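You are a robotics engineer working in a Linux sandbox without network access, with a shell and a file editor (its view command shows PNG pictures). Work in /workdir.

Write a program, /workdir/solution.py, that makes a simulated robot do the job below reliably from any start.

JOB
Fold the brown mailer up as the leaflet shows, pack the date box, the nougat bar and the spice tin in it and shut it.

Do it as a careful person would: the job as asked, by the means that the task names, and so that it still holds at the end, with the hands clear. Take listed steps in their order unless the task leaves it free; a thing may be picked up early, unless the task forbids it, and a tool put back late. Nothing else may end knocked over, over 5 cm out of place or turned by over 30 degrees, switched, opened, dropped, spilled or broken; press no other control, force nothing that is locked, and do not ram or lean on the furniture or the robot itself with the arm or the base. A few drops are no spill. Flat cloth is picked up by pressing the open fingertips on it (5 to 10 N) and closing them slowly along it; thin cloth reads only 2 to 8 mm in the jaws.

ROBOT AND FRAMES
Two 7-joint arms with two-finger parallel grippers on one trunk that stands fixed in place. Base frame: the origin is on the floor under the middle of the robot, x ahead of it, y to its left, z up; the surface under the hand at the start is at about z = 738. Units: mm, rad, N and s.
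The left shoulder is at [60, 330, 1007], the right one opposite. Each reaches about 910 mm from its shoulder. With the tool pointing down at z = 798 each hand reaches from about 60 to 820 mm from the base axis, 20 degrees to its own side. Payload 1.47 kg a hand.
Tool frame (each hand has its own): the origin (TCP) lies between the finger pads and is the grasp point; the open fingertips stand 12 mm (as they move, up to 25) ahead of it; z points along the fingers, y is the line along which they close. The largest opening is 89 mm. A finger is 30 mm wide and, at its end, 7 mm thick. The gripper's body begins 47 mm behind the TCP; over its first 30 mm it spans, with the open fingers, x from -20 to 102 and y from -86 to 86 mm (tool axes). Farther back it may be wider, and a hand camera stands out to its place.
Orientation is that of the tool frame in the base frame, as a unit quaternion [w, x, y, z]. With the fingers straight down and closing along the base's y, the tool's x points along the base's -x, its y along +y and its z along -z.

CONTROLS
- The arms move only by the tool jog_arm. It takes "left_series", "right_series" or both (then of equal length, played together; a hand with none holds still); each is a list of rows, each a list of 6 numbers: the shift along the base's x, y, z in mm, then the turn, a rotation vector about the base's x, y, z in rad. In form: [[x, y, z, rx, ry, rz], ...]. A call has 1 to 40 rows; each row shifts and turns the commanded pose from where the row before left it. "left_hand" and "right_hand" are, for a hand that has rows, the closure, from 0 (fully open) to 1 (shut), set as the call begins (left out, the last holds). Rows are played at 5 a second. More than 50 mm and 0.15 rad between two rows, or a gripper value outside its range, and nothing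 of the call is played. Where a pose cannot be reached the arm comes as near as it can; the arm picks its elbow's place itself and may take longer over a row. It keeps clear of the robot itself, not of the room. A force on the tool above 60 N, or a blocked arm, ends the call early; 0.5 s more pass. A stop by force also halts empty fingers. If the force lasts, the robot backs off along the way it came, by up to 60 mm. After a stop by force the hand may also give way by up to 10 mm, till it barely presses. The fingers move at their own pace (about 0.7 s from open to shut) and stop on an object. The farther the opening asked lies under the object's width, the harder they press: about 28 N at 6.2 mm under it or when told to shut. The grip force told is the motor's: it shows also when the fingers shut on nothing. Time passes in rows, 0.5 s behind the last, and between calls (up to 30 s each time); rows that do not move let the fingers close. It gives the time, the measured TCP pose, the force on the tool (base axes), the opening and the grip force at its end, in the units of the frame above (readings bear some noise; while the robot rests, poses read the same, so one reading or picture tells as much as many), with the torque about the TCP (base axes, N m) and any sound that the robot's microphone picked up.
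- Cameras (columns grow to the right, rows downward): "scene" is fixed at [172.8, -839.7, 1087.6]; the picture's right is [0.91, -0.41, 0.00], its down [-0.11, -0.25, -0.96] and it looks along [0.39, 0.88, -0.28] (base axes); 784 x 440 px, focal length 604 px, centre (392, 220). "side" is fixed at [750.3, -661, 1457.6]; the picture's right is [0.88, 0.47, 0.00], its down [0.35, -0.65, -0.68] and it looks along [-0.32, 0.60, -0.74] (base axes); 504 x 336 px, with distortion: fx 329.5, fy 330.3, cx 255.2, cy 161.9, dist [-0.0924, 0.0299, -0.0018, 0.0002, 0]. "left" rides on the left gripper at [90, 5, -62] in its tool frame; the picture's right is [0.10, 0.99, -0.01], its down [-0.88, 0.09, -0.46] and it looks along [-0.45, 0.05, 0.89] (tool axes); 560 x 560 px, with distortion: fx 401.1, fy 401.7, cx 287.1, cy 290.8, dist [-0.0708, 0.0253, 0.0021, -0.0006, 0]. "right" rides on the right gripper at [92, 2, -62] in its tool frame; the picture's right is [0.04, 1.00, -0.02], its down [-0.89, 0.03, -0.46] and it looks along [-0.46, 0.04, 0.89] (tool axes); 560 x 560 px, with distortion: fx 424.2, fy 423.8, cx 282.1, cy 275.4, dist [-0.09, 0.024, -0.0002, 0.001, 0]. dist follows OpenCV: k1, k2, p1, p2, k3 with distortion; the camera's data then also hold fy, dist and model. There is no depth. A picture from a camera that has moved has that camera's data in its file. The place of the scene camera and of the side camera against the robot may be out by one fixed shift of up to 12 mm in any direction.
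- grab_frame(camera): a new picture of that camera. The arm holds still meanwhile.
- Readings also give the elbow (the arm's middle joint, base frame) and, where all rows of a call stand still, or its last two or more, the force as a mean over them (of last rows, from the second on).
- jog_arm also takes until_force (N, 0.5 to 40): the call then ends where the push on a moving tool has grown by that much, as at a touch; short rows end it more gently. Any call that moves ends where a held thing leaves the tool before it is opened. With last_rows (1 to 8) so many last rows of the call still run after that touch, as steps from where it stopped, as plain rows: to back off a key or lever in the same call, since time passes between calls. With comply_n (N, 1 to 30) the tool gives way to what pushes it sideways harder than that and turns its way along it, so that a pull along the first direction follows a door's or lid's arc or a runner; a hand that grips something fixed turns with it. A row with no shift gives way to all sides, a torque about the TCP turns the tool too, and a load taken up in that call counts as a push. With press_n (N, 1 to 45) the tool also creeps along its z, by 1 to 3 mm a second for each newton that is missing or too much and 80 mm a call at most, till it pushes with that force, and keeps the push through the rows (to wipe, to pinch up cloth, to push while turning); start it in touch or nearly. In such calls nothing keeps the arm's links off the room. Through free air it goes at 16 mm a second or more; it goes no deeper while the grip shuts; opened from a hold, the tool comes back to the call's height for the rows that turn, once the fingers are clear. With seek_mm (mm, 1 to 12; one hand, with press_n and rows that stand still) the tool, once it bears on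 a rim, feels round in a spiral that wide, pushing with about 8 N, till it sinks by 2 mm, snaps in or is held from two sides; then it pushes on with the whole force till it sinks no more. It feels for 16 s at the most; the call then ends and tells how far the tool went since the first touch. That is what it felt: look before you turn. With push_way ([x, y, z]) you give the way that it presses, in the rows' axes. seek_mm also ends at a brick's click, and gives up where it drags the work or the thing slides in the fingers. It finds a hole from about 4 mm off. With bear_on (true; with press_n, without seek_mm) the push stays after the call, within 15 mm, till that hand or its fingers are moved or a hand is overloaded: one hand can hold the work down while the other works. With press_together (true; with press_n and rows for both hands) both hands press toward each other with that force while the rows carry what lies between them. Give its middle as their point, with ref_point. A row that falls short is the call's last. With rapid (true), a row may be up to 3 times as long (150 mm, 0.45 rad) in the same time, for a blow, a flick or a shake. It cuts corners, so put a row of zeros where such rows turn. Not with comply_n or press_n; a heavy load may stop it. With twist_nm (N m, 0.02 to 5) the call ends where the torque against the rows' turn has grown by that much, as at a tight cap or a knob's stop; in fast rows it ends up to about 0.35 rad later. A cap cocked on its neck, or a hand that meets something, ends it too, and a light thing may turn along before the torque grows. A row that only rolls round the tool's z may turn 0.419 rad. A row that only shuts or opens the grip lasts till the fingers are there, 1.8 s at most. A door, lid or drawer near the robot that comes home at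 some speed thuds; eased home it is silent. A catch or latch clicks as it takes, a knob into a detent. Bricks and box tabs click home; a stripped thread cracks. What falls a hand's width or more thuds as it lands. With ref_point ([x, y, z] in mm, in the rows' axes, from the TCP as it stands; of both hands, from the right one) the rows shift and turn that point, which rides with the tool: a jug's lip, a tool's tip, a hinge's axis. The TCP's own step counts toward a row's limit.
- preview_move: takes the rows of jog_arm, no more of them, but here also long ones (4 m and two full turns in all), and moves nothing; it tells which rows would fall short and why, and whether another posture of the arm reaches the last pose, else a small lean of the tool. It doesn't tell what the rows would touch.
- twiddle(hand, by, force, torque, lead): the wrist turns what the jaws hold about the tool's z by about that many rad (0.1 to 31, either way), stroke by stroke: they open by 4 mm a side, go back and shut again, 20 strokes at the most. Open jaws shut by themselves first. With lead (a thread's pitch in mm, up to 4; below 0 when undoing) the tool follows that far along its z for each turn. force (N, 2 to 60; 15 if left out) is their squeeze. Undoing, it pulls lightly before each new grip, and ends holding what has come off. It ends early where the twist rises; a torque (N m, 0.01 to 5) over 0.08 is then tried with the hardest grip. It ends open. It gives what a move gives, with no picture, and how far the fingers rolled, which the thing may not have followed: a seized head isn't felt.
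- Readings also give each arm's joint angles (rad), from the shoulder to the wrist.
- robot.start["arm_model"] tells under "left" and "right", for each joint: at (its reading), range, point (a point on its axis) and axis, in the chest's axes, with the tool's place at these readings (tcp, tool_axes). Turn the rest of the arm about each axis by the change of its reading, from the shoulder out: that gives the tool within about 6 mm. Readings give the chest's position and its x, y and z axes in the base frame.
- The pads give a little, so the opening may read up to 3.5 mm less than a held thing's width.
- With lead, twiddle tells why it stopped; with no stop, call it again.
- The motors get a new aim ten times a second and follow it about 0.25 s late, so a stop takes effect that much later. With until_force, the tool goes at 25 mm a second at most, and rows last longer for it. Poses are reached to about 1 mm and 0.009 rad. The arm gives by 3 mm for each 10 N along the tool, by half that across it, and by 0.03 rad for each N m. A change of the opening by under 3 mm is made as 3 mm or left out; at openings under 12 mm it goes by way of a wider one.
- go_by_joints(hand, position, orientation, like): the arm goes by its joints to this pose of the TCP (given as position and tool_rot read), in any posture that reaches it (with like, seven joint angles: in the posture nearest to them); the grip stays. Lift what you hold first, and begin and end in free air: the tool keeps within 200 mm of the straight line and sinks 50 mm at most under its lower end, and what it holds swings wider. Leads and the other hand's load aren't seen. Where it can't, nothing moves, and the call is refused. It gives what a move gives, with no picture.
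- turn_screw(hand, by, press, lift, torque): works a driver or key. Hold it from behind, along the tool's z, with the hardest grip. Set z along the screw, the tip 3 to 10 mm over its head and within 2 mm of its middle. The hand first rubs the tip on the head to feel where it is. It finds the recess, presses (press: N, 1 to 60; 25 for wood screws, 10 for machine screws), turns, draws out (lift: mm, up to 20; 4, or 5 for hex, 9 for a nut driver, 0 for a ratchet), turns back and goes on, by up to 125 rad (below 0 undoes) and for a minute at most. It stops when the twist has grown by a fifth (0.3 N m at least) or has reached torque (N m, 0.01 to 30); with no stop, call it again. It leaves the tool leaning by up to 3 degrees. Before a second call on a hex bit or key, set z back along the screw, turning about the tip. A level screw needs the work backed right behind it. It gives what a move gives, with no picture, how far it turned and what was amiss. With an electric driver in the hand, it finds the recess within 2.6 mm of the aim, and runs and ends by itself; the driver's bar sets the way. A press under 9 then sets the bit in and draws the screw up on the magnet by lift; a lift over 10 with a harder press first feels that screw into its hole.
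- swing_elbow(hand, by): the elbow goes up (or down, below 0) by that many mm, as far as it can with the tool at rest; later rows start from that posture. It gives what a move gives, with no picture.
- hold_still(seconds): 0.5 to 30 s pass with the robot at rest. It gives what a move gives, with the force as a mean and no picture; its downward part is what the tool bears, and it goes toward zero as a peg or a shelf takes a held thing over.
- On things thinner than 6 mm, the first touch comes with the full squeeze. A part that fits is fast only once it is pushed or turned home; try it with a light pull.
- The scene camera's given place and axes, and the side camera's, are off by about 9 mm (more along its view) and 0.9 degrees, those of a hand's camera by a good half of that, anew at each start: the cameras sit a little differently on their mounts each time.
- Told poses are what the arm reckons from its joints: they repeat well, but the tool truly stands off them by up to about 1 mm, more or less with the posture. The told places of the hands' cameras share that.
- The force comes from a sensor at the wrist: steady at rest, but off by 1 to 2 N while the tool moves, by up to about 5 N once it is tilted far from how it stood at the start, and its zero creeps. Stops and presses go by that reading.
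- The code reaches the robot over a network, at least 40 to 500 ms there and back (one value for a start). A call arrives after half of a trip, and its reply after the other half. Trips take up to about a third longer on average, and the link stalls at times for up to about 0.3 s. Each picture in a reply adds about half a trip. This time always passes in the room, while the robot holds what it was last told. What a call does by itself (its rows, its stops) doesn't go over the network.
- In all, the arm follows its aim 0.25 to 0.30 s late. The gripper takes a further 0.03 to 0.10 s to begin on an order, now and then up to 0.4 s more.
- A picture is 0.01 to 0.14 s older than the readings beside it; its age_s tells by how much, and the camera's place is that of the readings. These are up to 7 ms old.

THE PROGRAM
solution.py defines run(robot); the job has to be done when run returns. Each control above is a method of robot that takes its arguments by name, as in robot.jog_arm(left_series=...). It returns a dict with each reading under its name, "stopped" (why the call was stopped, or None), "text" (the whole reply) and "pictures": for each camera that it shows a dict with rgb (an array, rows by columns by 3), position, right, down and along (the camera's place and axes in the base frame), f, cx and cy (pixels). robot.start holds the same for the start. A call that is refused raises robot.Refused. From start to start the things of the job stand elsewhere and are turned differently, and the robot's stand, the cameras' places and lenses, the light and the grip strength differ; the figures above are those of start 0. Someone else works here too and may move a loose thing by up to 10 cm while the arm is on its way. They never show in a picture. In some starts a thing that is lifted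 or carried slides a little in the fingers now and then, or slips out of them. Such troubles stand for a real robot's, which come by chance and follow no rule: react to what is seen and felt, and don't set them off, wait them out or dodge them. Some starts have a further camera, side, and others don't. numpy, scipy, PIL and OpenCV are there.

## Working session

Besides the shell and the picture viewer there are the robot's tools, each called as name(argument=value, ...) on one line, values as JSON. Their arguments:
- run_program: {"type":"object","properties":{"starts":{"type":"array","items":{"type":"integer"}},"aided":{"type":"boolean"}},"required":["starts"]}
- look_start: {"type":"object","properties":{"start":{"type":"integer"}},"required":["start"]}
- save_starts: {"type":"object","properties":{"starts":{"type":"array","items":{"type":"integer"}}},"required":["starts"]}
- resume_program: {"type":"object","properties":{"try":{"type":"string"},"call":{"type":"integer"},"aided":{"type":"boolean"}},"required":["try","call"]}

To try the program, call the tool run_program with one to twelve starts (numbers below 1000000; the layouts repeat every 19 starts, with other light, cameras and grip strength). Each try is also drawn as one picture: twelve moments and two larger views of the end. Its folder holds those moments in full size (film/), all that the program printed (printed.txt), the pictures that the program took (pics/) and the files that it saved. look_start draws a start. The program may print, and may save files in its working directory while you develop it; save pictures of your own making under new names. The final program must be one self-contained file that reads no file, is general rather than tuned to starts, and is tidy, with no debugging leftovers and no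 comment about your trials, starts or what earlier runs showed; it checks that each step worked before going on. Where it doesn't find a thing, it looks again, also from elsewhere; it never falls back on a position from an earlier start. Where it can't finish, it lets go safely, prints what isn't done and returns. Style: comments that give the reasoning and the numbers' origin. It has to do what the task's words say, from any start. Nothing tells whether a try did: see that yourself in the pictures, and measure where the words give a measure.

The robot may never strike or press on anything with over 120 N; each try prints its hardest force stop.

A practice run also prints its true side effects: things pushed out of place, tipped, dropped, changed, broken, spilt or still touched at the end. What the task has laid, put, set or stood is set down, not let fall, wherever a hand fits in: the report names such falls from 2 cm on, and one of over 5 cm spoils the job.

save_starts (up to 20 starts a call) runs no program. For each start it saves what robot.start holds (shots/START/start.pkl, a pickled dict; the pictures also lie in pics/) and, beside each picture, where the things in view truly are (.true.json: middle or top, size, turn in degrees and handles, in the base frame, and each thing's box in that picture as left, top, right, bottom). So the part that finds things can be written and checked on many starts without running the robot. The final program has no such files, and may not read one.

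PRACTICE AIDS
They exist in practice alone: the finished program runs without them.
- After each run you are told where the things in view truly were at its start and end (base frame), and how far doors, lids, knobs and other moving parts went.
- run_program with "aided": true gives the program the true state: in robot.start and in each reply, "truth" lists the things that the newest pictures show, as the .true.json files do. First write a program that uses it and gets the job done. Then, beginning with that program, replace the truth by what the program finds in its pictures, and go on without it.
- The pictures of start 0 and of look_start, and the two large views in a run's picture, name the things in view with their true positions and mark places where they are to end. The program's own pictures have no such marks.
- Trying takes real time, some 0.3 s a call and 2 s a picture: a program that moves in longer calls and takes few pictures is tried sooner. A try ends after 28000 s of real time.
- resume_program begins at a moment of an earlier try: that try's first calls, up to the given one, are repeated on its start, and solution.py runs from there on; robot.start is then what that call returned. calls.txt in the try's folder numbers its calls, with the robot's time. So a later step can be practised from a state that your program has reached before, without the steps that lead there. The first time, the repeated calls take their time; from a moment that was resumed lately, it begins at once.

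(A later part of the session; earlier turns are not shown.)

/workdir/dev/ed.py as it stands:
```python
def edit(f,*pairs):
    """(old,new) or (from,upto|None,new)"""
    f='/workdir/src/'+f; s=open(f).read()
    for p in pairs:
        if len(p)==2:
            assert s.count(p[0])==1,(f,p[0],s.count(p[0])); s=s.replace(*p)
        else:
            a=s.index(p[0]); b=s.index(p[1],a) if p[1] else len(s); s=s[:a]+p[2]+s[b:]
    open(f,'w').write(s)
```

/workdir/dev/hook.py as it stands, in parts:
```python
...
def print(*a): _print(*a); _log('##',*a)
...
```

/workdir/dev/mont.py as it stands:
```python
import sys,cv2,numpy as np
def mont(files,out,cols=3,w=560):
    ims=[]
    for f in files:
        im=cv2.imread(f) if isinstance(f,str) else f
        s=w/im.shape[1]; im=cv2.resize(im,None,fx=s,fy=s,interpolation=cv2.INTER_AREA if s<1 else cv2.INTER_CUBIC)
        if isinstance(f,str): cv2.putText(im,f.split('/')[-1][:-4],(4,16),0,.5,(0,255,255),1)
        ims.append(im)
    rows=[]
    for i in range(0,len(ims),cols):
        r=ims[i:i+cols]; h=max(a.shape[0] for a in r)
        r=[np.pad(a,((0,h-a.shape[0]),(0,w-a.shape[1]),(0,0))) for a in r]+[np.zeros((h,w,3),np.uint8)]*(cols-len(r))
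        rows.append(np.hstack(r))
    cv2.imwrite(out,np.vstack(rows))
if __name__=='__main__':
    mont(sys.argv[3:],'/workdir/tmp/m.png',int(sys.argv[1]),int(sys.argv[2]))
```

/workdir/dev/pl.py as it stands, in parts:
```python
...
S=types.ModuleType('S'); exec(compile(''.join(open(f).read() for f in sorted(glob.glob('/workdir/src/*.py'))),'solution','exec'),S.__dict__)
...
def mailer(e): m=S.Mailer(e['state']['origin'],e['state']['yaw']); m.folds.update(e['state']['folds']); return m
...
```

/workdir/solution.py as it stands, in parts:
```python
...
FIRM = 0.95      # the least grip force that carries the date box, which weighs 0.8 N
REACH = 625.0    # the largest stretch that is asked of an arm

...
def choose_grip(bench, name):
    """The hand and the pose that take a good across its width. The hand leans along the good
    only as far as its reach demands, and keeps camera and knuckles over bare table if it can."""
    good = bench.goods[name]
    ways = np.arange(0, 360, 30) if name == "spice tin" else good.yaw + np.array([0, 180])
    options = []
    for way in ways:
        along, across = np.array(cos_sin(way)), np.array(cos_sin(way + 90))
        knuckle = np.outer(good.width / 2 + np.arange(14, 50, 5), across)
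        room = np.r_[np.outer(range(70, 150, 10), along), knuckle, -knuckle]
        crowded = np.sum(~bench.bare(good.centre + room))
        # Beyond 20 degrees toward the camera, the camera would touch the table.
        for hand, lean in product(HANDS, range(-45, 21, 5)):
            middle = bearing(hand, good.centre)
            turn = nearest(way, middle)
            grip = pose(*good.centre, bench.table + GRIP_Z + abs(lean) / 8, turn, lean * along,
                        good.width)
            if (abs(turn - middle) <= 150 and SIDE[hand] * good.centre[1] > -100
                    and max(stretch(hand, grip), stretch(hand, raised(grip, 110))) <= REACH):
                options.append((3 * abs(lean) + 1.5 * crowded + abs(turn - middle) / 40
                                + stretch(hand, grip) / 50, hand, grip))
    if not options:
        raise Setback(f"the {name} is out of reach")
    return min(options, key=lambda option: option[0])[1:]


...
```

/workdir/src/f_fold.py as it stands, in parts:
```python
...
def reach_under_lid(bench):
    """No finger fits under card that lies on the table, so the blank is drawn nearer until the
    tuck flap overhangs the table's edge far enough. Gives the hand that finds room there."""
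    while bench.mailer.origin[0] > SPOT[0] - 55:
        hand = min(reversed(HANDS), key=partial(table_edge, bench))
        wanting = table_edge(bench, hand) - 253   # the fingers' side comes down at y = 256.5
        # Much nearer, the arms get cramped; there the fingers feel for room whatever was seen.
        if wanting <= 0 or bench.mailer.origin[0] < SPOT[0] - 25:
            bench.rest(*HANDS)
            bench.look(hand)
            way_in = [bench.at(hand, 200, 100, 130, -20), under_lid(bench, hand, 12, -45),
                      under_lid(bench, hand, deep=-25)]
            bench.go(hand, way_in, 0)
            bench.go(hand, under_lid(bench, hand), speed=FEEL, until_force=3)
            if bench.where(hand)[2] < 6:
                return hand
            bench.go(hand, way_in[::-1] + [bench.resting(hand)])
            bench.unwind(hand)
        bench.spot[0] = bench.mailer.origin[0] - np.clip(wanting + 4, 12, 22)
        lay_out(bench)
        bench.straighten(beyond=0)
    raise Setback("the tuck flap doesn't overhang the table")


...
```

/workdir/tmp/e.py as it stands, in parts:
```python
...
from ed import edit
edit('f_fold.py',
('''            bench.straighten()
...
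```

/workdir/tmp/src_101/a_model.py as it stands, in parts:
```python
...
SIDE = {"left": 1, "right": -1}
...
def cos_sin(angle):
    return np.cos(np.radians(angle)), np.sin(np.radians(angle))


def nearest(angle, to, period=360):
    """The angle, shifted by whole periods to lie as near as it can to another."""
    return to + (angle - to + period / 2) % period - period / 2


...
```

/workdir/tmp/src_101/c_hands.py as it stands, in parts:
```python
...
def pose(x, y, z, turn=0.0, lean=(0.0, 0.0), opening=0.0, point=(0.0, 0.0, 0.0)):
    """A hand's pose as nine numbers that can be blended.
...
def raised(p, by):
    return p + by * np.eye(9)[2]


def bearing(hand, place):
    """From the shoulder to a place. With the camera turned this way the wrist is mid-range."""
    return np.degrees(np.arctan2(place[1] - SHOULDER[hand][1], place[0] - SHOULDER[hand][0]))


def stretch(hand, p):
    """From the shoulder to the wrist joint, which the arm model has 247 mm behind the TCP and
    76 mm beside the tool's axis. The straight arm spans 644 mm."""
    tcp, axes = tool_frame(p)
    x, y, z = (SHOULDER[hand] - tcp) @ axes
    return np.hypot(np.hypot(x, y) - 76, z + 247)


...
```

```bash
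cd /workdir && python - <<'E'
import sys; sys.path.insert(0,'dev')
from ed import edit
edit('f_fold.py',
("""        bench.spot[0] = bench.mailer.origin[0] - np.clip(wanting + 4, 12, 22)
""","""        # The blank counts as placed within 14 mm, so a step has to be longer than that.
        bench.spot[0] = bench.mailer.origin[0] - np.clip(wanting + 4, 16, 36)
"""))
E
awk 'length>100' src/*.py | head -3; rm -rf tmp/src_102; cp -r src tmp/src_102; dev/mk
dev/st 101_start157 1 0 150 | grep "@\|##" | tail -12; dev/st 101_start158 1 0 150 | grep -v "close_gently" | grep -B12 "##" | head -16
```

```text
@43 spice tin [380 -445 0 53 51] 
@43 survey [519.0 0.1 739.6 89.9]  sh[0.81 0.82] 
@46 date box [740 160 44 116 46] 
@48 date box None 
@50 date box None 
@52 date box None 
@54 date box None 
@60 date box [833 187 44 116 46] 
@60 nougat bar [605 -448 112 102 33] 
@60 spice tin [379 -446 0 53 51] 
@60 survey [519.0 0.1 739.6 89.9]  sh[] 
## Setback while trying to lay the blank out: the date box is out of reach
 27 survey:715 t53 L[-372.5 -33.5 402.4]F[0 -1 0]w89.0/0 R[-42.5 53.7 401.4]F[0 -0 0]w89.0/0.1 
@29 date box [783 -395 156 111 46] 
@29 nougat bar [569 219 42 94 31] 
@29 spice tin [552 -428 27 52 51] 
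@29 survey [456.8 -198.5 732.4 255.6]  sh[0.88] 
 30 lay_out:1117 t57 L[-454.6 -74.9 342.4]F[0 -0 0]w89.0/0.2 R[49.6 57.0 341.5]F[-0 -0 0]w89.0/0.1 
 31 look_closely:839 t59 L[-432.3 1.8 130.2]F[0 -0 0]w89.0/0 
@32 nougat bar [571 221 42 91 31] 
 33 look_closely:839 t61 L[-434.1 3.4 60.4]F[0 -0 0]w89.0/0 
@34 nougat bar [571 221 41 89 31] 
 35 take_hold:870 t62 L[-435.0 5.0 55.5]F[-0 -0 0]w89.0/0 
 36 take_hold:871 t64 L[-434.7 3.8 11.1]F[0 -0 0]w57.0/0 
## Setback while trying to lay the blank out: the nougat bar isn't between the fingers
```

```bash
cd /workdir && dev/st 101_start157 1 1 130 | grep -v "close_gently\|nougat\|spice\|survey" | head -12; dev/st 101_start158 1 0 150 | grep "close_gently" | sed 's/.*\]w//' | awk 'NR%2==0' | tr -d ' ' | tr '\n' ' '; echo; dev/st 101_start158 1 1 150 | grep "close_gently" | sed 's/.*\]w//' | awk 'NR%2==0' | head -40 | tr -d ' ' | tr '\n' ' '; echo; grep -n "^GOODS" src/*.py
```

```text
== 1 lay the blank out (try 1) call 66 t128
@72 date box [834 187 44 115 46] 
 73 lay_out:1117 t139 L[260.8 19.8 341.9]F[-0 -0 -0]w88.8/0.1 R[-260.3 18.5 342.2]F[-1 0 0]w88.8/0.1 
 74 look_closely:839 t142 L[107.4 -228.8 131.9]F[-0 -1 -1]w88.8/0.1 
@75 date box [833 187 44 117 47] 
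 76 look_closely:839 t145 L[155.3 -279.3 62.3]F[-0 -1 -2]w88.8/0 
@77 date box [834 188 43 116 47] 
 78 take_hold:870 t146 L[183.8 -307.8 56.2]F[-0 -1 -1]w88.8/0.1 
 79 take_hold:871 t149 L[186.0 -310.9 18.5]F[-0 -1 -1]w72.8/0 
 148 carry:881 t232 L[189.1 -313.6 43.6]F[0 -1 -2]w46.0/2.5 
 149 carry:881 t237 L[261.8 -190.4 43.0]F[-2 -1 -2]w46.0/2.3 
 150 put_down:889 t239 L[260.6 -191.0 14.1]F[-3 -1 2]w46.0/1.6 
33.9/0 33.9/0.1 33.9/0 33.9/0.1 33.9/0.2 32.6/0 32.6/0.1 32.6/0.1 32.6/0 32.6/0 32.6/0.1 32.6/0.1 32.0/0 32.0/0 32.0/0 32.0/0 32.0/0 32.0/0.1 30.7/0 30.7/0 30.7/0 30.7/0.1 30.7/0.1 30.7/0 30.7/0 30.1/0.1 30.1/0.1 30.1/0 30.1/0.2 30.1/0.1 30.1/0.2 30.1/0 28.8/0.1 28.8/0 28.8/0 28.8/0.2 28.8/0 28.8/0.1 28.2/0.1 28.2/0 28.2/0.1 28.2/0 28.2/0 28.2/0.1 28.2/0.2 26.9/0.1 26.9/0 26.9/0.1 26.9/0.1 26.9/0.1 26.9/0 26.9/0.1 25.9/0.1 25.9/0.1 25.9/0 25.9/0.1 25.9/0 25.9/0 25.0/0.2 25.0/0 25.0/0 25.0/0.1 25.0/0.1 25.0/0 25.0/0.1 24.0/0 24.0/0 24.0/0.1 24.0/0.1 24.0/0 24.0/0.1 24.0/0.1 22.7/0 22.7/0 22.7/0 22.7/0.1 22.7/0.1 22.7/0.1 22.1/0.1 22.1/0.1 22.1/0 
48.6/0.2 48.0/0 48.0/0.1 48.0/0 48.0/0.1 48.0/0.1 48.0/0.1 46.7/0 46.7/0 46.7/0.1 46.7/0 46.7/0.1 46.7/0.1 46.7/0 46.1/0 46.1/0 46.1/0 46.1/0.2 46.1/0 46.1/1.9 46.1/0.4 46.1/0.1 46.1/1.9 46.1/0.5 46.1/1.4 46.1/0.1 46.1/1.6 46.1/1.8 46.1/2.5 33.6/0.1 33.6/0 33.6/0.1 33.6/0.1 33.6/0 33.6/0.1 32.6/0 32.6/0 32.6/0 32.6/0 32.6/0.1 
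src/b_vision.py:5:GOODS = {"date box": (115, 46), "nougat bar": (95, 32), "spice tin": (52, 52)}
src/b_vision.py:6:GOODS_HEIGHT = 18.0
```

```bash
cd /workdir && cat > tmp/rc.py <<'E'
import sys; sys.path.insert(0,'dev')
from pl import *
from multiprocessing import Pool
G=[('date box',834,-16,-46),('spice tin',816,-224,0),('date box',783,-395,-21),('date box',741,158,44),('date box',757,-125,172),('date box',731,378,-101),('date box',698,354,-34),('nougat bar',736,-181,-129),('nougat bar',715,-334,-105),('nougat bar',423,543,79),('date box',646,200,-87),('date box',678,-285,113)]
def best(name,c,yaw,lo):
    r=1e9
    for way in (np.arange(0,360,30) if name=='spice tin' else yaw+np.array([0,180])):
        al=np.array(S.cos_sin(way))
        for h in S.HANDS:
            mid=S.bearing(h,c); t=S.nearest(way,mid)
            if abs(t-mid)>150 or S.SIDE[h]*c[1]<=-100: continue
            for lean in range(lo,21,5):
                g=S.pose(*c,740+8+abs(lean)/8,t,lean*al,46); r=min(r,max(S.stretch(h,g),S.stretch(h,S.raised(g,110))))
    return r
def f(g):
    n,x,y,yaw=g; P=[np.array([x,y])+d*np.array(S.cos_sin(a)) for d in (50,75,100) for a in range(0,360,20)]
    P=[p for p in P if np.hypot(*p)<885]; r=np.array([best(n,p,yaw,-45) for p in P])
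    return '%s own %d n=%d >625:%d >640:%d max %d'%(g,best(n,np.array([x,y]),yaw,-45),len(P),(r>625).sum(),(r>640).sum(),r.max())
print('\n'.join(Pool(4).map(f,G))); print(best('date box',np.array([833,187]),44,-45),best('date box',np.array([834,187]),43.4,-45))
E
python tmp/rc.py
```

```text
('date box', 834, -16, -46) own 624 n=42 >625:15 >640:13 max 682
('spice tin', 816, -224, 0) own 532 n=37 >625:0 >640:0 max 598
('date box', 783, -395, -21) own 499 n=29 >625:0 >640:0 max 537
('date box', 741, 158, 44) own 553 n=54 >625:5 >640:2 max 652
('date box', 757, -125, 172) own 507 n=54 >625:0 >640:0 max 606
('date box', 731, 378, -101) own 576 n=44 >625:7 >640:4 max 665
('date box', 698, 354, -34) own 439 n=54 >625:0 >640:0 max 536
('nougat bar', 736, -181, -129) own 495 n=54 >625:0 >640:0 max 594
('nougat bar', 715, -334, -105) own 561 n=52 >625:6 >640:2 max 657
('nougat bar', 423, 543, 79) own 262 n=54 >625:0 >640:0 max 359
('date box', 646, 200, -87) own 506 n=54 >625:0 >640:0 max 605
('date box', 678, -285, 113) own 514 n=54 >625:0 >640:0 max 613
624.4198046250788 623.7401284026352
```

```bash
cd /workdir && sed -i 's/-45)/-60)/g' tmp/rc.py && python tmp/rc.py | grep -v ">625:0"
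```

```text
('date box', 834, -16, -46) own 608 n=42 >625:12 >640:9 max 672
('date box', 741, 158, 44) own 550 n=54 >625:2 >640:1 max 647
('date box', 731, 378, -101) own 576 n=44 >625:7 >640:4 max 665
('nougat bar', 715, -334, -105) own 561 n=52 >625:6 >640:2 max 657
617.2554392644375 616.2003830260386
```

```bash
cd /workdir && python - <<'E'
import sys; sys.path.insert(0,'dev')
from ed import edit
edit('e_goods.py',
("REACH = 625.0    # the largest stretch that is asked of an arm","REACH = 627.0    # the largest stretch that is asked of an arm at the first try"),
("""    options = []
    for way in ways:
        along, across""","""    reach, options = REACH + 4 * bench.tries, []
    for way in ways:
        along, across"""),
("stretch(hand, raised(grip, 110))) <= REACH):","stretch(hand, raised(grip, 110))) <= reach):"))
E
grep -n "REACH\b" src/*.py | grep -v OUT_OF; awk 'length>100' src/*.py | head -3; rm -rf tmp/src_102; cp -r src tmp/src_102; dev/mk final; python -m pyflakes solution.py 2>&1 | head -3; grep -c "" solution.py; grep -n "_DEV\|open(\|pickle" solution.py | head; sed -n 1,13p solution.py
```

```text
src/e_goods.py:9:REACH = 627.0    # the largest stretch that is asked of an arm at the first try
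src/e_goods.py:24:    reach, options = REACH + 4 * bench.tries, []
src/e_goods.py:258:                if needed > REACH or left[1] - right[1] < 120:
python3.13: No module named pyflakes
1849
"""Fold the brown mailer, pack the date box, the nougat bar and the spice tin, and shut it.

The flat blank is slid to a spot between the arms, lid toward the robot, so that each hand has
one side of it. From then on one hand holds the mailer while the other folds, in the leaflet's
order: front and back wall, ears, outer side walls, inner side walls, the lid's flaps. Then the
goods go in and the lid is shut. Card springs back, so a flap that has to stand by itself is bent
well past its place and held there for some seconds.

Mailer frame: the origin is under the middle of the bottom, x runs along the long side, y toward
the lid and z up. Lengths are in mm, angles in degrees, forces in N.
"""
import re
from collections import namedtuple
```

run_program(starts=[200,204,201,198,195,191,206,199,190,193,197,208])

```text
start 200: the program ran to its end; ended at 1620 s after 727 calls; force stops 0; side effects: none; picture: runs/102_start200/film.png
truly, at the start (base frame, mm): brown mailer middle [449.0, -32.0, 744.0], turned 169.0 degrees; date box middle [589.0, -384.0, 751.0], turned 119.0 degrees; brown mailer inside top [448.0, -36.0, 745.0], turned 169.0 degrees; nougat bar middle [487.0, 230.0, 751.0], turned 127.0 degrees; spice tin middle [440.0, -409.0, 752.0], turned -105.0 degrees; brown mailer tuck flap middle [400.0, -277.0, 744.0], turned to -0.0 degrees (shut 90.0, open 0.0); brown mailer front wall middle [466.0, 51.0, 744.0], turned to 0.0 degrees (shut 90.0, open 0.0); brown mailer left lid wing middle [514.0, -219.0, 744.0], turned to 0.0 degrees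 (shut 90.0, open 0.0); brown mailer lid middle [415.0, -199.0, 744.0], turned to -0.0 degrees (shut 90.0, open 0.0); brown mailer right front ear middle [356.0, 72.0, 744.0], turned to -0.0 degrees (shut 90.0, open 0.0); brown mailer left front ear middle [576.0, 28.0, 744.0], turned to -0.0 degrees (shut 90.0, open 0.0); brown mailer back wall middle [432.0, -116.0, 744.0], turned to -0.0 degrees (shut 90.0, open 0.0); brown mailer right outer wall middle [331.0, -9.0, 744.0], turned to -0.0 degrees (shut 90.0, open 0.0); brown mailer left back ear middle [542.0, -137.0, 744.0], turned to 0.0 degrees (shut 90.0, open 0.0); brown mailer right lid wing middle [317.0, -179.0, 744.0], turned to 0.0 degrees (shut 90.0, open 0.0); brown mailer right wall top middle [300.0, -2.0, 744.0], turned to -0.0 degrees (shut 90.0, open 0.0)
truly, at the end (base frame, mm): brown mailer middle [482.0, 1.0, 744.0], turned 91.0 degrees; date box middle [451.0, -1.0, 754.0], turned 90.0 degrees; brown mailer inside top [478.0, 1.0, 745.0], turned 91.0 degrees; nougat bar middle [501.0, 1.0, 754.0], turned 90.0 degrees; spice tin middle [469.0, 1.0, 773.0], turned -75.0 degrees; brown mailer left wall top middle [483.0, -87.0, 802.0], turned to 92.1 degrees (shut 90.0, open 0.0); brown mailer right wall top middle [482.0, 89.0, 802.0], turned to 90.5 degrees (shut 90.0, open 0.0); brown mailer left front ear middle [515.0, -86.0, 772.0], turned to 89.5 degrees (shut 90.0, open 0.0); brown mailer right front ear middle [514.0, 89.0, 772.0], turned to 89.5 degrees (shut 90.0, open 0.0); brown mailer left outer wall middle [483.0, -90.0, 773.0], turned to 89.5 degrees (shut 90.0, open 0.0); brown mailer right outer wall middle [482.0, 92.0, 773.0], turned to 89.5 degrees (shut 90.0, open 0.0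); brown mailer left lid wing middle [483.0, -78.0, 778.0], turned to 90.8 degrees (shut 90.0, open 0.0); brown mailer left inner wall middle [483.0, -83.0, 773.0], turned to 87.2 degrees (shut 90.0, open 0.0); brown mailer right inner wall middle [482.0, 85.0, 773.0], turned to 88.8 degrees (shut 90.0, open 0.0); brown mailer right lid wing middle [481.0, 80.0, 778.0], turned to 91.9 degrees (shut 90.0, open 0.0); brown mailer left back ear middle [452.0, -87.0, 771.0], turned to 89.5 degrees (shut 90.0, open 0.0)
truly, parts that move: brown mailer tuck flap turns from 90 (shut) to 0 (open) degrees: -0 at the start, -0 to 115.8 on the way, 88.3 at the end; brown mailer front wall turns from 90 (shut) to 0 (open) degrees: 0 at the start, 0 to 128 on the way, 89.3 at the end; brown mailer left lid wing turns from 90 (shut) to 0 (open) degrees: 0 at the start, -0.1 to 153 on the way, 90.8 at the end; brown mailer lid turns from 90 (shut) to 0 (open) degrees: -0 at the start, -72.6 to 91.2 on the way, 91.2 at the end; brown mailer right front ear turns from 90 (shut) to 0 (open) degrees: -0 at the start, -1.2 to 153 on the way, 89.5 at the end; brown mailer left front ear turns from 90 (shut) to 0 (open) degrees: -0 at the start, -0.7 to 152.2 on the way, 89.5 at the end; brown mailer back wall turns from 90 (shut) to 0 (open) degrees: -0 at the start, -0 to 130.5 on the way, 91.1 at the end; brown mailer right outer wall turns from 90 (shut) to 0 (open) degrees: -0 at the start, -0.6 to 90.4 on the way, 89.5 at the end
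The mailer is folded, packed and shut.

start 204: the program ran to its end; ended at 1483 s after 740 calls; force stops 0; side effects: none; picture: runs/102_start204/film.png
truly, at the start (base frame, mm): brown mailer middle [456.0, -60.0, 751.0], turned 12.0 degrees; date box middle [467.0, -348.0, 758.0], turned -21.0 degrees; brown mailer inside top [455.0, -56.0, 752.0], turned 12.0 degrees; nougat bar middle [509.0, 308.0, 757.0], turned 8.0 degrees; spice tin middle [317.0, -236.0, 758.0], turned -60.0 degrees; brown mailer lid middle [421.0, 106.0, 751.0], turned to -0.0 degrees (shut 90.0, open 0.0); brown mailer right lid wing middle [519.0, 128.0, 751.0], turned to 0.0 degrees (shut 90.0, open 0.0); brown mailer tuck flap middle [404.0, 184.0, 751.0], turned to -0.0 degrees (shut 90.0, open 0.0); brown mailer back wall middle [438.0, 24.0, 751.0], turned to -0.0 degrees (shut 90.0, open 0.0); brown mailer right back ear middle [548.0, 46.0, 751.0], turned to 0.0 degrees (shut 90.0, open 0.0); brown mailer left lid wing middle [322.0, 85.0, 751.0], turned to 0.0 degrees (shut 90.0, open 0.0); brown mailer left back ear middle [329.0, -1.0, 751.0], turned to 0.0 degrees (shut 90.0, open 0.0); brown mailer right outer wall middle [574.0, -35.0, 751.0], turned to -0.0 degrees (shut 90.0, open 0.0); brown mailer right wall top middle [605.0, -28.0, 751.0], turned to 0.0 degrees (shut 90.0, open 0.0); brown mailer left front ear middle [364.0, -166.0, 751.0], turned to -0.0 degrees (shut 90.0, open 0.0); brown mailer left outer wall middle [339.0, -85.0, 751.0], turned to -0.0 degrees (shut 90.0, open 0.0)
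truly, at the end (base frame, mm): brown mailer middle [498.0, 0.0, 751.0], turned 93.0 degrees; date box middle [468.0, -3.0, 761.0], turned -87.0 degrees; brown mailer inside top [494.0, 0.0, 752.0], turned 93.0 degrees; nougat bar middle [518.0, -1.0, 760.0], turned 94.0 degrees; spice tin middle [487.0, 1.0, 779.0], turned -41.0 degrees; brown mailer left wall top middle [503.0, -88.0, 809.0], turned to 87.7 degrees (shut 90.0, open 0.0); brown mailer right wall top middle [493.0, 87.0, 809.0], turned to 86.8 degrees (shut 90.0, open 0.0); brown mailer right front ear middle [525.0, 89.0, 779.0], turned to 89.5 degrees (shut 90.0, open 0.0); brown mailer left front ear middle [535.0, -86.0, 779.0], turned to 89.5 degrees (shut 90.0, open 0.0); brown mailer left outer wall middle [503.0, -91.0, 780.0], turned to 89.5 degrees (shut 90.0, open 0.0); brown mailer right outer wall middle [493.0, 91.0, 780.0], turned to 89.5 degrees (shut 90.0, open 0.0); brown mailer left inner wall middle [503.0, -84.0, 781.0], turned to 91.6 degrees (shut 90.0, open 0.0); brown mailer left lid wing middle [502.0, -79.0, 785.0], turned to 91.6 degrees (shut 90.0, open 0.0); brown mailer right inner wall middle [493.0, 84.0, 781.0], turned to 92.4 degrees (shut 90.0, open 0.0); brown mailer right lid wing middle [493.0, 79.0, 785.0], turned to 91.3 degrees (shut 90.0, open 0.0); brown mailer left back ear middle [472.0, -89.0, 778.0], turned to 89.5 degrees (shut 90.0, open 0.0)
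truly, parts that move: brown mailer lid turns from 90 (shut) to 0 (open) degrees: -0 at the start, -71 to 91.2 on the way, 91.2 at the end; brown mailer right lid wing turns from 90 (shut) to 0 (open) degrees: 0 at the start, 0 to 154.1 on the way, 91.3 at the end; brown mailer tuck flap turns from 90 (shut) to 0 (open) degrees: -0 at the start, -0 to 115.5 on the way, 88.4 at the end; brown mailer back wall turns from 90 (shut) to 0 (open) degrees: -0 at the start, -0 to 128.5 on the way, 90.3 at the end; brown mailer right back ear turns from 90 (shut) to 0 (open) degrees: 0 at the start, 0 to 151.3 on the way, 89.5 at the end; brown mailer left lid wing turns from 90 (shut) to 0 (open) degrees: 0 at the start, 0 to 154.3 on the way, 91.6 at the end; brown mailer left back ear turns from 90 (shut) to 0 (open) degrees: 0 at the start, 0 to 151.4 on the way, 89.5 at the end; brown mailer right outer wall turns from 90 (shut) to 0 (open) degrees: -0 at the start, -0.8 to 90.4 on the way, 89.5 at the end
The mailer is folded, packed and shut.

start 201: the program ran to its end; ended at 1554 s after 796 calls; force stops 0; side effects: none; picture: runs/102_start201/film.png
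truly, at the start (base frame, mm): brown mailer middle [479.0, 86.0, 740.0], turned -98.0 degrees; date box middle [677.0, 269.0, 747.0], turned -31.0 degrees; brown mailer inside top [483.0, 85.0, 741.0], turned -98.0 degrees; nougat bar middle [535.0, -165.0, 747.0], turned -145.0 degrees; spice tin middle [422.0, -286.0, 747.0], turned -60.0 degrees; brown mailer left front ear middle [411.0, 208.0, 740.0], turned to -0.0 degrees (shut 90.0, open 0.0); brown mailer left outer wall middle [495.0, 205.0, 740.0], turned to -0.0 degrees (shut 90.0, open 0.0); brown mailer front wall middle [395.0, 97.0, 740.0], turned to 0.0 degrees (shut 90.0, open 0.0); brown mailer left wall top middle [500.0, 237.0, 740.0], turned to 0.0 degrees (shut 90.0, open 0.0); brown mailer right inner wall middle [455.0, -97.0, 740.0], turned to 0.0 degrees (shut 90.0, open 0.0); brown mailer left inner wall middle [504.0, 268.0, 740.0], turned to 0.0 degrees (shut 90.0, open 0.0); brown mailer right wall top middle [459.0, -65.0, 740.0], turned to 0.0 degrees (shut 90.0, open 0.0); brown mailer left back ear middle [578.0, 186.0, 740.0], turned to 0.0 degrees (shut 90.0, open 0.0); brown mailer back wall middle [564.0, 74.0, 740.0], turned to -0.0 degrees (shut 90.0, open 0.0); brown mailer right outer wall middle [463.0, -33.0, 740.0], turned to -0.0 degrees (shut 90.0, open 0.0); brown mailer right front ear middle [381.0, -14.0, 740.0], turned to -0.0 degrees (shut 90.0, open 0.0)
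truly, at the end (base frame, mm): brown mailer middle [516.0, 4.0, 740.0], turned 91.0 degrees; date box middle [486.0, -3.0, 750.0], turned -88.0 degrees; brown mailer inside top [512.0, 4.0, 741.0], turned 91.0 degrees; nougat bar middle [535.0, 5.0, 750.0], turned -89.0 degrees; spice tin middle [504.0, 7.0, 768.0], turned -31.0 degrees; brown mailer right wall top middle [515.0, 92.0, 798.0], turned to 87.6 degrees (shut 90.0, open 0.0); brown mailer left wall top middle [517.0, -84.0, 798.0], turned to 89.0 degrees (shut 90.0, open 0.0); brown mailer right front ear middle [546.0, 92.0, 768.0], turned to 89.5 degrees (shut 90.0, open 0.0); brown mailer right outer wall middle [515.0, 95.0, 769.0], turned to 89.5 degrees (shut 90.0, open 0.0); brown mailer left outer wall middle [517.0, -87.0, 769.0], turned to 89.5 degrees (shut 90.0, open 0.0); brown mailer left front ear middle [549.0, -83.0, 768.0], turned to 89.5 degrees (shut 90.0, open 0.0); brown mailer right inner wall middle [515.0, 88.0, 770.0], turned to 91.6 degrees (shut 90.0, open 0.0); brown mailer right lid wing middle [514.0, 84.0, 774.0], turned to 89.7 degrees (shut 90.0, open 0.0); brown mailer left lid wing middle [517.0, -76.0, 774.0], turned to 89.3 degrees (shut 90.0, open 0.0); brown mailer left inner wall middle [517.0, -80.0, 769.0], turned to 90.3 degrees (shut 90.0, open 0.0); brown mailer left back ear middle [486.0, -84.0, 767.0], turned to 89.5 degrees (shut 90.0, open 0.0)
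truly, parts that move: brown mailer left front ear turns from 90 (shut) to 0 (open) degrees: -0 at the start, -0.7 to 154.9 on the way, 89.5 at the end; brown mailer left outer wall turns from 90 (shut) to 0 (open) degrees: -0 at the start, -0 to 90.2 on the way, 89.5 at the end; brown mailer front wall turns from 90 (shut) to 0 (open) degrees: 0 at the start, 0 to 120.1 on the way, 89.4 at the end; brown mailer left wall top turns from 90 (shut) to 0 (open) degrees: 0 at the start, -0.4 to 99.1 on the way, 89 at the end; brown mailer right inner wall turns from 90 (shut) to 0 (open) degrees: 0 at the start, 0 to 110.1 on the way, 91.6 at the end; brown mailer left inner wall turns from 90 (shut) to 0 (open) degrees: 0 at the start, 0 to 108.3 on the way, 90.3 at the end; brown mailer right wall top turns from 90 (shut) to 0 (open) degrees: 0 at the start, -0.3 to 98.3 on the way, 87.6 at the end; brown mailer left back ear turns from 90 (shut) to 0 (open) degrees: 0 at the start, 0 to 150.9 on the way, 89.5 at the end
Setback while trying to pack the date box: the date box doesn't show in the box
Setback while trying to pack the date box: the date box doesn't show in the box
The mailer is folded, packed and shut.

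start 198: the program ran to its end; ended at 1414 s after 663 calls; force stops 0; side effects: none; picture: runs/102_start198/film.png
truly, at the start (base frame, mm): brown mailer middle [482.0, -111.0, 735.0], turned -39.0 degrees; date box middle [416.0, 316.0, 743.0], turned 2.0 degrees; brown mailer inside top [485.0, -108.0, 737.0], turned -39.0 degrees; nougat bar middle [715.0, -334.0, 742.0], turned -105.0 degrees; spice tin middle [360.0, -269.0, 743.0], turned -64.0 degrees; brown mailer left back ear middle [448.0, 25.0, 735.0], turned to 0.0 degrees (shut 90.0, open 0.0); brown mailer left lid wing middle [512.0, 85.0, 735.0], turned to 0.0 degrees (shut 90.0, open 0.0); brown mailer right front ear middle [516.0, -247.0, 735.0], turned to -0.0 degrees (shut 90.0, open 0.0); brown mailer left outer wall middle [389.0, -35.0, 735.0], turned to -0.0 degrees (shut 90.0, open 0.0); brown mailer left wall top middle [364.0, -15.0, 735.0], turned to 0.0 degrees (shut 90.0, open 0.0); brown mailer back wall middle [536.0, -45.0, 735.0], turned to -0.0 degrees (shut 90.0, open 0.0); brown mailer left inner wall middle [339.0, 5.0, 735.0], turned to 0.0 degrees (shut 90.0, open 0.0); brown mailer lid middle [589.0, 20.0, 735.0], turned to -0.0 degrees (shut 90.0, open 0.0); brown mailer right inner wall middle [625.0, -227.0, 735.0], turned to 0.0 degrees (shut 90.0, open 0.0); brown mailer right wall top middle [601.0, -207.0, 735.0], turned to 0.0 degrees (shut 90.0, open 0.0); brown mailer right outer wall middle [575.0, -187.0, 735.0], turned to -0.0 degrees (shut 90.0, open 0.0)
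truly, at the end (base frame, mm): brown mailer middle [512.0, 2.0, 735.0], turned 91.0 degrees; date box middle [481.0, 5.0, 746.0], turned 91.0 degrees; brown mailer inside top [508.0, 2.0, 737.0], turned 91.0 degrees; nougat bar middle [532.0, 3.0, 745.0], turned -89.0 degrees; spice tin middle [501.0, 2.0, 764.0], turned -83.0 degrees; brown mailer left wall top middle [513.0, -85.0, 793.0], turned to 87.1 degrees (shut 90.0, open 0.0); brown mailer right wall top middle [512.0, 90.0, 793.0], turned to 88.9 degrees (shut 90.0, open 0.0); brown mailer left outer wall middle [513.0, -89.0, 764.0], turned to 89.5 degrees (shut 90.0, open 0.0); brown mailer left front ear middle [545.0, -85.0, 763.0], turned to 89.5 degrees (shut 90.0, open 0.0); brown mailer right front ear middle [544.0, 90.0, 763.0], turned to 89.5 degrees (shut 90.0, open 0.0); brown mailer right outer wall middle [512.0, 93.0, 764.0], turned to 89.5 degrees (shut 90.0, open 0.0); brown mailer left inner wall middle [513.0, -82.0, 765.0], turned to 92.1 degrees (shut 90.0, open 0.0); brown mailer left lid wing middle [513.0, -76.0, 770.0], turned to 92.0 degrees (shut 90.0, open 0.0); brown mailer right lid wing middle [511.0, 82.0, 770.0], turned to 89.3 degrees (shut 90.0, open 0.0); brown mailer right inner wall middle [512.0, 86.0, 765.0], turned to 90.4 degrees (shut 90.0, open 0.0); brown mailer left back ear middle [482.0, -86.0, 762.0], turned to 89.5 degrees (shut 90.0, open 0.0)
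truly, parts that move: brown mailer left back ear turns from 90 (shut) to 0 (open) degrees: 0 at the start, 0 to 152.8 on the way, 89.5 at the end; brown mailer left lid wing turns from 90 (shut) to 0 (open) degrees: 0 at the start, -0.3 to 154.8 on the way, 92 at the end; brown mailer right front ear turns from 90 (shut) to 0 (open) degrees: -0 at the start, -0.8 to 151.6 on the way, 89.5 at the end; brown mailer left outer wall turns from 90 (shut) to 0 (open) degrees: -0 at the start, -0 to 90.4 on the way, 89.5 at the end; brown mailer left wall top turns from 90 (shut) to 0 (open) degrees: 0 at the start, -0.3 to 98.8 on the way, 87.1 at the end; brown mailer back wall turns from 90 (shut) to 0 (open) degrees: -0 at the start, -0 to 132.6 on the way, 91.1 at the end; brown mailer left inner wall turns from 90 (shut) to 0 (open) degrees: 0 at the start, 0 to 107.8 on the way, 92.1 at the end; brown mailer lid turns from 90 (shut) to 0 (open) degrees: -0 at the start, -69.9 to 91.3 on the way, 91.3 at the end
Setback while trying to pack the spice tin: the good slipped out of the fingers
The mailer is folded, packed and shut.

start 195: the program ran to its end; ended at 1566 s after 781 calls; force stops 0; side effects: none; picture: runs/102_start195/film.png
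truly, at the start (base frame, mm): brown mailer middle [558.0, -169.0, 741.0], turned 107.0 degrees; date box middle [741.0, 158.0, 749.0], turned 44.0 degrees; brown mailer inside top [554.0, -171.0, 743.0], turned 107.0 degrees; nougat bar middle [605.0, -446.0, 748.0], turned 112.0 degrees; spice tin middle [381.0, -446.0, 749.0], turned -45.0 degrees; brown mailer right inner wall middle [502.0, 6.0, 741.0], turned to 0.0 degrees (shut 90.0, open 0.0); brown mailer right wall top middle [512.0, -24.0, 741.0], turned to 0.0 degrees (shut 90.0, open 0.0); brown mailer right back ear middle [444.0, -87.0, 741.0], turned to 0.0 degrees (shut 90.0, open 0.0); brown mailer right outer wall middle [522.0, -55.0, 741.0], turned to -0.0 degrees (shut 90.0, open 0.0); brown mailer right lid wing middle [365.0, -124.0, 741.0], turned to 0.0 degrees (shut 90.0, open 0.0); brown mailer right front ear middle [604.0, -37.0, 741.0], turned to -0.0 degrees (shut 90.0, open 0.0); brown mailer back wall middle [476.0, -195.0, 741.0], turned to -0.0 degrees (shut 90.0, open 0.0); brown mailer lid middle [396.0, -220.0, 741.0], turned to -0.0 degrees (shut 90.0, open 0.0)
truly, at the end (base frame, mm): brown mailer middle [517.0, 20.0, 741.0], turned 90.0 degrees; date box middle [490.0, 16.0, 752.0], turned -89.0 degrees; brown mailer inside top [513.0, 20.0, 743.0], turned 90.0 degrees; nougat bar middle [535.0, 18.0, 751.0], turned 91.0 degrees; spice tin middle [506.0, 21.0, 770.0], turned 15.0 degrees; brown mailer left wall top middle [518.0, -68.0, 799.0], turned to 85.6 degrees (shut 90.0, open 0.0); brown mailer right wall top middle [516.0, 108.0, 799.0], turned to 87.3 degrees (shut 90.0, open 0.0); brown mailer left outer wall middle [518.0, -71.0, 770.0], turned to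 89.5 degrees (shut 90.0, open 0.0); brown mailer left front ear middle [549.0, -68.0, 769.0], turned to 89.5 degrees (shut 90.0, open 0.0); brown mailer right outer wall middle [516.0, 111.0, 770.0], turned to 89.5 degrees (shut 90.0, open 0.0); brown mailer right front ear middle [548.0, 108.0, 769.0], turned to 89.5 degrees (shut 90.0, open 0.0); brown mailer left inner wall middle [517.0, -64.0, 771.0], turned to 93.7 degrees (shut 90.0, open 0.0); brown mailer left lid wing middle [517.0, -60.0, 776.0], turned to 89.4 degrees (shut 90.0, open 0.0); brown mailer right lid wing middle [516.0, 100.0, 776.0], turned to 89.4 degrees (shut 90.0, open 0.0); brown mailer right inner wall middle [516.0, 104.0, 771.0], turned to 92.0 degrees (shut 90.0, open 0.0); brown mailer left back ear middle [486.0, -68.0, 768.0], turned to 89.5 degrees (shut 90.0, open 0.0)
truly, parts that move: brown mailer right inner wall turns from 90 (shut) to 0 (open) degrees: 0 at the start, 0 to 109.8 on the way, 92 at the end; brown mailer right wall top turns from 90 (shut) to 0 (open) degrees: 0 at the start, -0.3 to 98.3 on the way, 87.3 at the end; brown mailer right back ear turns from 90 (shut) to 0 (open) degrees: 0 at the start, 0 to 149.1 on the way, 89.5 at the end; brown mailer right outer wall turns from 90 (shut) to 0 (open) degrees: -0 at the start, -0.7 to 90.5 on the way, 89.5 at the end; brown mailer right lid wing turns from 90 (shut) to 0 (open) degrees: 0 at the start, 0 to 151 on the way, 89.4 at the end; brown mailer right front ear turns from 90 (shut) to 0 (open) degrees: -0 at the start, -0.5 to 153.6 on the way, 89.5 at the end; brown mailer back wall turns from 90 (shut) to 0 (open) degrees: -0 at the start, -0 to 128.8 on the way, 90 at the end; brown mailer lid turns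 from 90 (shut) to 0 (open) degrees: -0 at the start, -68.8 to 91.3 on the way, 91.3 at the end
The mailer is folded, packed and shut.

start 191: the program ran to its end; ended at 1762 s after 1010 calls; force stops 0; side effects: none; picture: runs/102_start191/film.png
truly, at the start (base frame, mm): brown mailer middle [469.0, 206.0, 747.0], turned -30.0 degrees; date box middle [834.0, -16.0, 754.0], turned -46.0 degrees; brown mailer inside top [471.0, 209.0, 748.0], turned -30.0 degrees; nougat bar middle [423.0, 543.0, 754.0], turned 79.0 degrees; spice tin middle [584.0, -13.0, 754.0], turned -34.0 degrees; brown mailer right front ear middle [525.0, 77.0, 747.0], turned to -0.0 degrees (shut 90.0, open 0.0); brown mailer front wall middle [427.0, 131.0, 747.0], turned to 0.0 degrees (shut 90.0, open 0.0); brown mailer right outer wall middle [573.0, 146.0, 747.0], turned to -0.0 degrees (shut 90.0, open 0.0); brown mailer right wall top middle [602.0, 130.0, 747.0], turned to 0.0 degrees (shut 90.0, open 0.0); brown mailer right inner wall middle [629.0, 115.0, 747.0], turned to 0.0 degrees (shut 90.0, open 0.0); brown mailer left back ear middle [413.0, 334.0, 747.0], turned to 0.0 degrees (shut 90.0, open 0.0); brown mailer left lid wing middle [466.0, 403.0, 747.0], turned to 0.0 degrees (shut 90.0, open 0.0); brown mailer left front ear middle [330.0, 188.0, 747.0], turned to -0.0 degrees (shut 90.0, open 0.0); brown mailer left wall top middle [337.0, 281.0, 747.0], turned to -0.0 degrees (shut 90.0, open 0.0); brown mailer left outer wall middle [365.0, 265.0, 747.0], turned to -0.0 degrees (shut 90.0, open 0.0); brown mailer left inner wall middle [309.0, 296.0, 747.0], turned to -0.0 degrees (shut 90.0, open 0.0)
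truly, at the end (base frame, mm): brown mailer middle [511.0, 3.0, 747.0], turned 89.0 degrees; date box middle [481.0, 1.0, 757.0], turned -91.0 degrees; brown mailer inside top [507.0, 3.0, 748.0], turned 89.0 degrees; nougat bar middle [532.0, 7.0, 757.0], turned 88.0 degrees; spice tin middle [501.0, 4.0, 775.0], turned -12.0 degrees; brown mailer left wall top middle [509.0, -84.0, 805.0], turned to 87.8 degrees (shut 90.0, open 0.0); brown mailer right wall top middle [513.0, 91.0, 805.0], turned to 88.9 degrees (shut 90.0, open 0.0); brown mailer left front ear middle [541.0, -85.0, 775.0], turned to 89.5 degrees (shut 90.0, open 0.0); brown mailer right outer wall middle [513.0, 94.0, 776.0], turned to 89.5 degrees (shut 90.0, open 0.0); brown mailer left outer wall middle [509.0, -88.0, 776.0], turned to 89.5 degrees (shut 90.0, open 0.0); brown mailer right front ear middle [545.0, 90.0, 775.0], turned to 89.5 degrees (shut 90.0, open 0.0); brown mailer left inner wall middle [509.0, -81.0, 776.0], turned to 91.5 degrees (shut 90.0, open 0.0); brown mailer right inner wall middle [513.0, 87.0, 776.0], turned to 90.4 degrees (shut 90.0, open 0.0); brown mailer right lid wing middle [512.0, 82.0, 781.0], turned to 91.1 degrees (shut 90.0, open 0.0); brown mailer left lid wing middle [509.0, -75.0, 781.0], turned to 94.1 degrees (shut 90.0, open 0.0); brown mailer right back ear middle [482.0, 92.0, 774.0], turned to 89.5 degrees (shut 90.0, open 0.0)
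truly, parts that move: brown mailer right front ear turns from 90 (shut) to 0 (open) degrees: -0 at the start, -0.5 to 153.5 on the way, 89.5 at the end; brown mailer front wall turns from 90 (shut) to 0 (open) degrees: 0 at the start, 0 to 127.4 on the way, 89.2 at the end; brown mailer right outer wall turns from 90 (shut) to 0 (open) degrees: -0 at the start, -0.8 to 90.5 on the way, 89.5 at the end; brown mailer right wall top turns from 90 (shut) to 0 (open) degrees: 0 at the start, -0.4 to 98.1 on the way, 88.9 at the end; brown mailer right inner wall turns from 90 (shut) to 0 (open) degrees: 0 at the start, 0 to 109.2 on the way, 90.4 at the end; brown mailer left back ear turns from 90 (shut) to 0 (open) degrees: 0 at the start, -0.1 to 149 on the way, 89.5 at the end; brown mailer left lid wing turns from 90 (shut) to 0 (open) degrees: 0 at the start, -0.1 to 157.9 on the way, 94.1 at the end; brown mailer left front ear turns from 90 (shut) to 0 (open) degrees: -0 at the start, -0.3 to 152.7 on the way, 89.5 at the end
Setback while trying to lay the blank out: the good slipped out of the fingers
Setback while trying to lay the blank out: the good slipped out of the fingers
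The mailer is folded, packed and shut.

start 206: the program ran to its end; ended at 1853 s after 980 calls; force stops 0; side effects: none; picture: runs/102_start206/film.png
truly, at the start (base frame, mm): brown mailer middle [548.0, -117.0, 739.0], turned 22.0 degrees; date box middle [401.0, 227.0, 747.0], turned 89.0 degrees; brown mailer inside top [547.0, -114.0, 741.0], turned 22.0 degrees; nougat bar middle [719.0, -332.0, 746.0], turned 38.0 degrees; spice tin middle [439.0, -344.0, 747.0], turned -80.0 degrees; brown mailer tuck flap middle [456.0, 114.0, 739.0], turned to -0.0 degrees (shut 90.0, open 0.0); brown mailer lid middle [485.0, 40.0, 739.0], turned to -0.0 degrees (shut 90.0, open 0.0); brown mailer left front ear middle [475.0, -237.0, 739.0], turned to -0.0 degrees (shut 90.0, open 0.0); brown mailer left lid wing middle [392.0, 3.0, 739.0], turned to 0.0 degrees (shut 90.0, open 0.0); brown mailer right lid wing middle [579.0, 78.0, 739.0], turned to 0.0 degrees (shut 90.0, open 0.0); brown mailer left wall top middle [407.0, -174.0, 739.0], turned to 0.0 degrees (shut 90.0, open 0.0); brown mailer left inner wall middle [377.0, -186.0, 739.0], turned to 0.0 degrees (shut 90.0, open 0.0); brown mailer left outer wall middle [437.0, -162.0, 739.0], turned to -0.0 degrees (shut 90.0, open 0.0); brown mailer back wall middle [517.0, -38.0, 739.0], turned to -0.0 degrees (shut 90.0, open 0.0); brown mailer front wall middle [580.0, -197.0, 739.0], turned to 0.0 degrees (shut 90.0, open 0.0); brown mailer left back ear middle [413.0, -81.0, 739.0], turned to 0.0 degrees (shut 90.0, open 0.0)
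truly, at the end (base frame, mm): brown mailer middle [499.0, 3.0, 739.0], turned 89.0 degrees; date box middle [472.0, 6.0, 750.0], turned 90.0 degrees; brown mailer inside top [495.0, 3.0, 741.0], turned 89.0 degrees; nougat bar middle [520.0, 3.0, 749.0], turned 90.0 degrees; spice tin middle [488.0, 1.0, 768.0], turned -80.0 degrees; brown mailer left wall top middle [498.0, -85.0, 797.0], turned to 87.4 degrees (shut 90.0, open 0.0); brown mailer right wall top middle [500.0, 91.0, 797.0], turned to 88.2 degrees (shut 90.0, open 0.0); brown mailer left front ear middle [530.0, -85.0, 767.0], turned to 89.5 degrees (shut 90.0, open 0.0); brown mailer right front ear middle [532.0, 90.0, 767.0], turned to 89.5 degrees (shut 90.0, open 0.0); brown mailer left outer wall middle [498.0, -88.0, 768.0], turned to 89.5 degrees (shut 90.0, open 0.0); brown mailer right outer wall middle [500.0, 94.0, 768.0], turned to 89.5 degrees (shut 90.0, open 0.0); brown mailer left inner wall middle [498.0, -81.0, 769.0], turned to 91.9 degrees (shut 90.0, open 0.0); brown mailer left lid wing middle [498.0, -76.0, 774.0], turned to 90.7 degrees (shut 90.0, open 0.0); brown mailer right inner wall middle [500.0, 87.0, 769.0], turned to 91.1 degrees (shut 90.0, open 0.0); brown mailer right lid wing middle [500.0, 82.0, 774.0], turned to 90.4 degrees (shut 90.0, open 0.0); brown mailer left back ear middle [467.0, -84.0, 766.0], turned to 89.5 degrees (shut 90.0, open 0.0)
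truly, parts that move: brown mailer tuck flap turns from 90 (shut) to 0 (open) degrees: -0 at the start, -0 to 116.2 on the way, 88.3 at the end; brown mailer lid turns from 90 (shut) to 0 (open) degrees: -0 at the start, -69.6 to 91.2 on the way, 91.2 at the end; brown mailer left front ear turns from 90 (shut) to 0 (open) degrees: -0 at the start, -0.9 to 155.2 on the way, 89.5 at the end; brown mailer left lid wing turns from 90 (shut) to 0 (open) degrees: 0 at the start, -0.3 to 152.9 on the way, 90.7 at the end; brown mailer right lid wing turns from 90 (shut) to 0 (open) degrees: 0 at the start, 0 to 152.3 on the way, 90.4 at the end; brown mailer left wall top turns from 90 (shut) to 0 (open) degrees: 0 at the start, -0.3 to 98.5 on the way, 87.4 at the end; brown mailer left inner wall turns from 90 (shut) to 0 (open) degrees: 0 at the start, 0 to 109.2 on the way, 91.9 at the end; brown mailer left outer wall turns from 90 (shut) to 0 (open) degrees: -0 at the start, -0 to 90 on the way, 89.5 at the end
Setback while trying to pack the date box: the date box isn't between the fingers
The mailer is folded, packed and shut.

start 199: the program ran to its end; ended at 1532 s after 747 calls; force stops 0; side effects: none; picture: runs/102_start199/film.png
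truly, at the start (base frame, mm): brown mailer middle [534.0, 62.0, 745.0], turned -148.0 degrees; date box middle [629.0, -299.0, 752.0], turned -144.0 degrees; brown mailer inside top [536.0, 58.0, 746.0], turned -148.0 degrees; nougat bar middle [401.0, 281.0, 752.0], turned -136.0 degrees; spice tin middle [453.0, -292.0, 752.0], turned 148.0 degrees; brown mailer right lid wing middle [540.0, -136.0, 745.0], turned to 0.0 degrees (shut 90.0, open 0.0); brown mailer right back ear middle [484.0, -70.0, 745.0], turned to 0.0 degrees (shut 90.0, open 0.0); brown mailer front wall middle [488.0, 134.0, 745.0], turned to 0.0 degrees (shut 90.0, open 0.0); brown mailer right front ear middle [394.0, 73.0, 745.0], turned to -0.0 degrees (shut 90.0, open 0.0); brown mailer right inner wall middle [379.0, -37.0, 745.0], turned to 0.0 degrees (shut 90.0, open 0.0); brown mailer tuck flap middle [668.0, -149.0, 745.0], turned to -0.0 degrees (shut 90.0, open 0.0); brown mailer left front ear middle [584.0, 193.0, 745.0], turned to -0.0 degrees (shut 90.0, open 0.0); brown mailer right wall top middle [405.0, -20.0, 745.0], turned to 0.0 degrees (shut 90.0, open 0.0); brown mailer lid middle [625.0, -82.0, 745.0], turned to -0.0 degrees (shut 90.0, open 0.0); brown mailer right outer wall middle [433.0, -3.0, 745.0], turned to -0.0 degrees (shut 90.0, open 0.0); brown mailer back wall middle [580.0, -11.0, 745.0], turned to -0.0 degrees (shut 90.0, open 0.0)
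truly, at the end (base frame, mm): brown mailer middle [491.0, -10.0, 745.0], turned 82.0 degrees; date box middle [462.0, -2.0, 755.0], turned -99.0 degrees; brown mailer inside top [487.0, -10.0, 746.0], turned 82.0 degrees; nougat bar middle [507.0, -33.0, 755.0], turned -99.0 degrees; spice tin middle [482.0, -10.0, 773.0], turned 94.0 degrees; brown mailer right wall top middle [503.0, 77.0, 803.0], turned to 89.3 degrees (shut 90.0, open 0.0); brown mailer left wall top middle [479.0, -97.0, 803.0], turned to 84.3 degrees (shut 90.0, open 0.0); brown mailer right outer wall middle [504.0, 80.0, 774.0], turned to 89.5 degrees (shut 90.0, open 0.0); brown mailer right front ear middle [535.0, 72.0, 773.0], turned to 89.5 degrees (shut 90.0, open 0.0); brown mailer left front ear middle [510.0, -101.0, 773.0], turned to 89.5 degrees (shut 90.0, open 0.0); brown mailer right inner wall middle [503.0, 73.0, 774.0], turned to 90.0 degrees (shut 90.0, open 0.0); brown mailer right lid wing middle [502.0, 68.0, 779.0], turned to 92.0 degrees (shut 90.0, open 0.0); brown mailer right back ear middle [473.0, 81.0, 772.0], turned to 89.5 degrees (shut 90.0, open 0.0); brown mailer left outer wall middle [478.0, -100.0, 774.0], turned to 89.5 degrees (shut 90.0, open 0.0); brown mailer left inner wall middle [479.0, -93.0, 775.0], turned to 95.0 degrees (shut 90.0, open 0.0); brown mailer left lid wing middle [479.0, -88.0, 779.0], turned to 90.9 degrees (shut 90.0, open 0.0)
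truly, parts that move: brown mailer right lid wing turns from 90 (shut) to 0 (open) degrees: 0 at the start, 0 to 155.2 on the way, 92 at the end; brown mailer right back ear turns from 90 (shut) to 0 (open) degrees: 0 at the start, 0 to 152.9 on the way, 89.5 at the end; brown mailer front wall turns from 90 (shut) to 0 (open) degrees: 0 at the start, 0 to 125.9 on the way, 89.3 at the end; brown mailer right front ear turns from 90 (shut) to 0 (open) degrees: -0 at the start, -0.5 to 154.7 on the way, 89.5 at the end; brown mailer right inner wall turns from 90 (shut) to 0 (open) degrees: 0 at the start, 0 to 108.6 on the way, 90 at the end; brown mailer tuck flap turns from 90 (shut) to 0 (open) degrees: -0 at the start, -0 to 114.7 on the way, 88.2 at the end; brown mailer left front ear turns from 90 (shut) to 0 (open) degrees: -0 at the start, -0.7 to 151.4 on the way, 89.5 at the end; brown mailer right wall top turns from 90 (shut) to 0 (open) degrees: 0 at the start, -0.4 to 98.2 on the way, 89.3 at the end
Setback while trying to fold up the front and the back wall: the front crease isn't bent far enough
Setback while trying to fold the tuck flap and the left wing: the left wing crease isn't bent far enough
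Setback while trying to fold the right wing and lean the lid back: the right wing crease isn't bent far enough
The mailer is folded, packed and shut.

start 190: the program ran to its end; ended at 1523 s after 716 calls; force stops 0; side effects: none; picture: runs/102_start190/film.png
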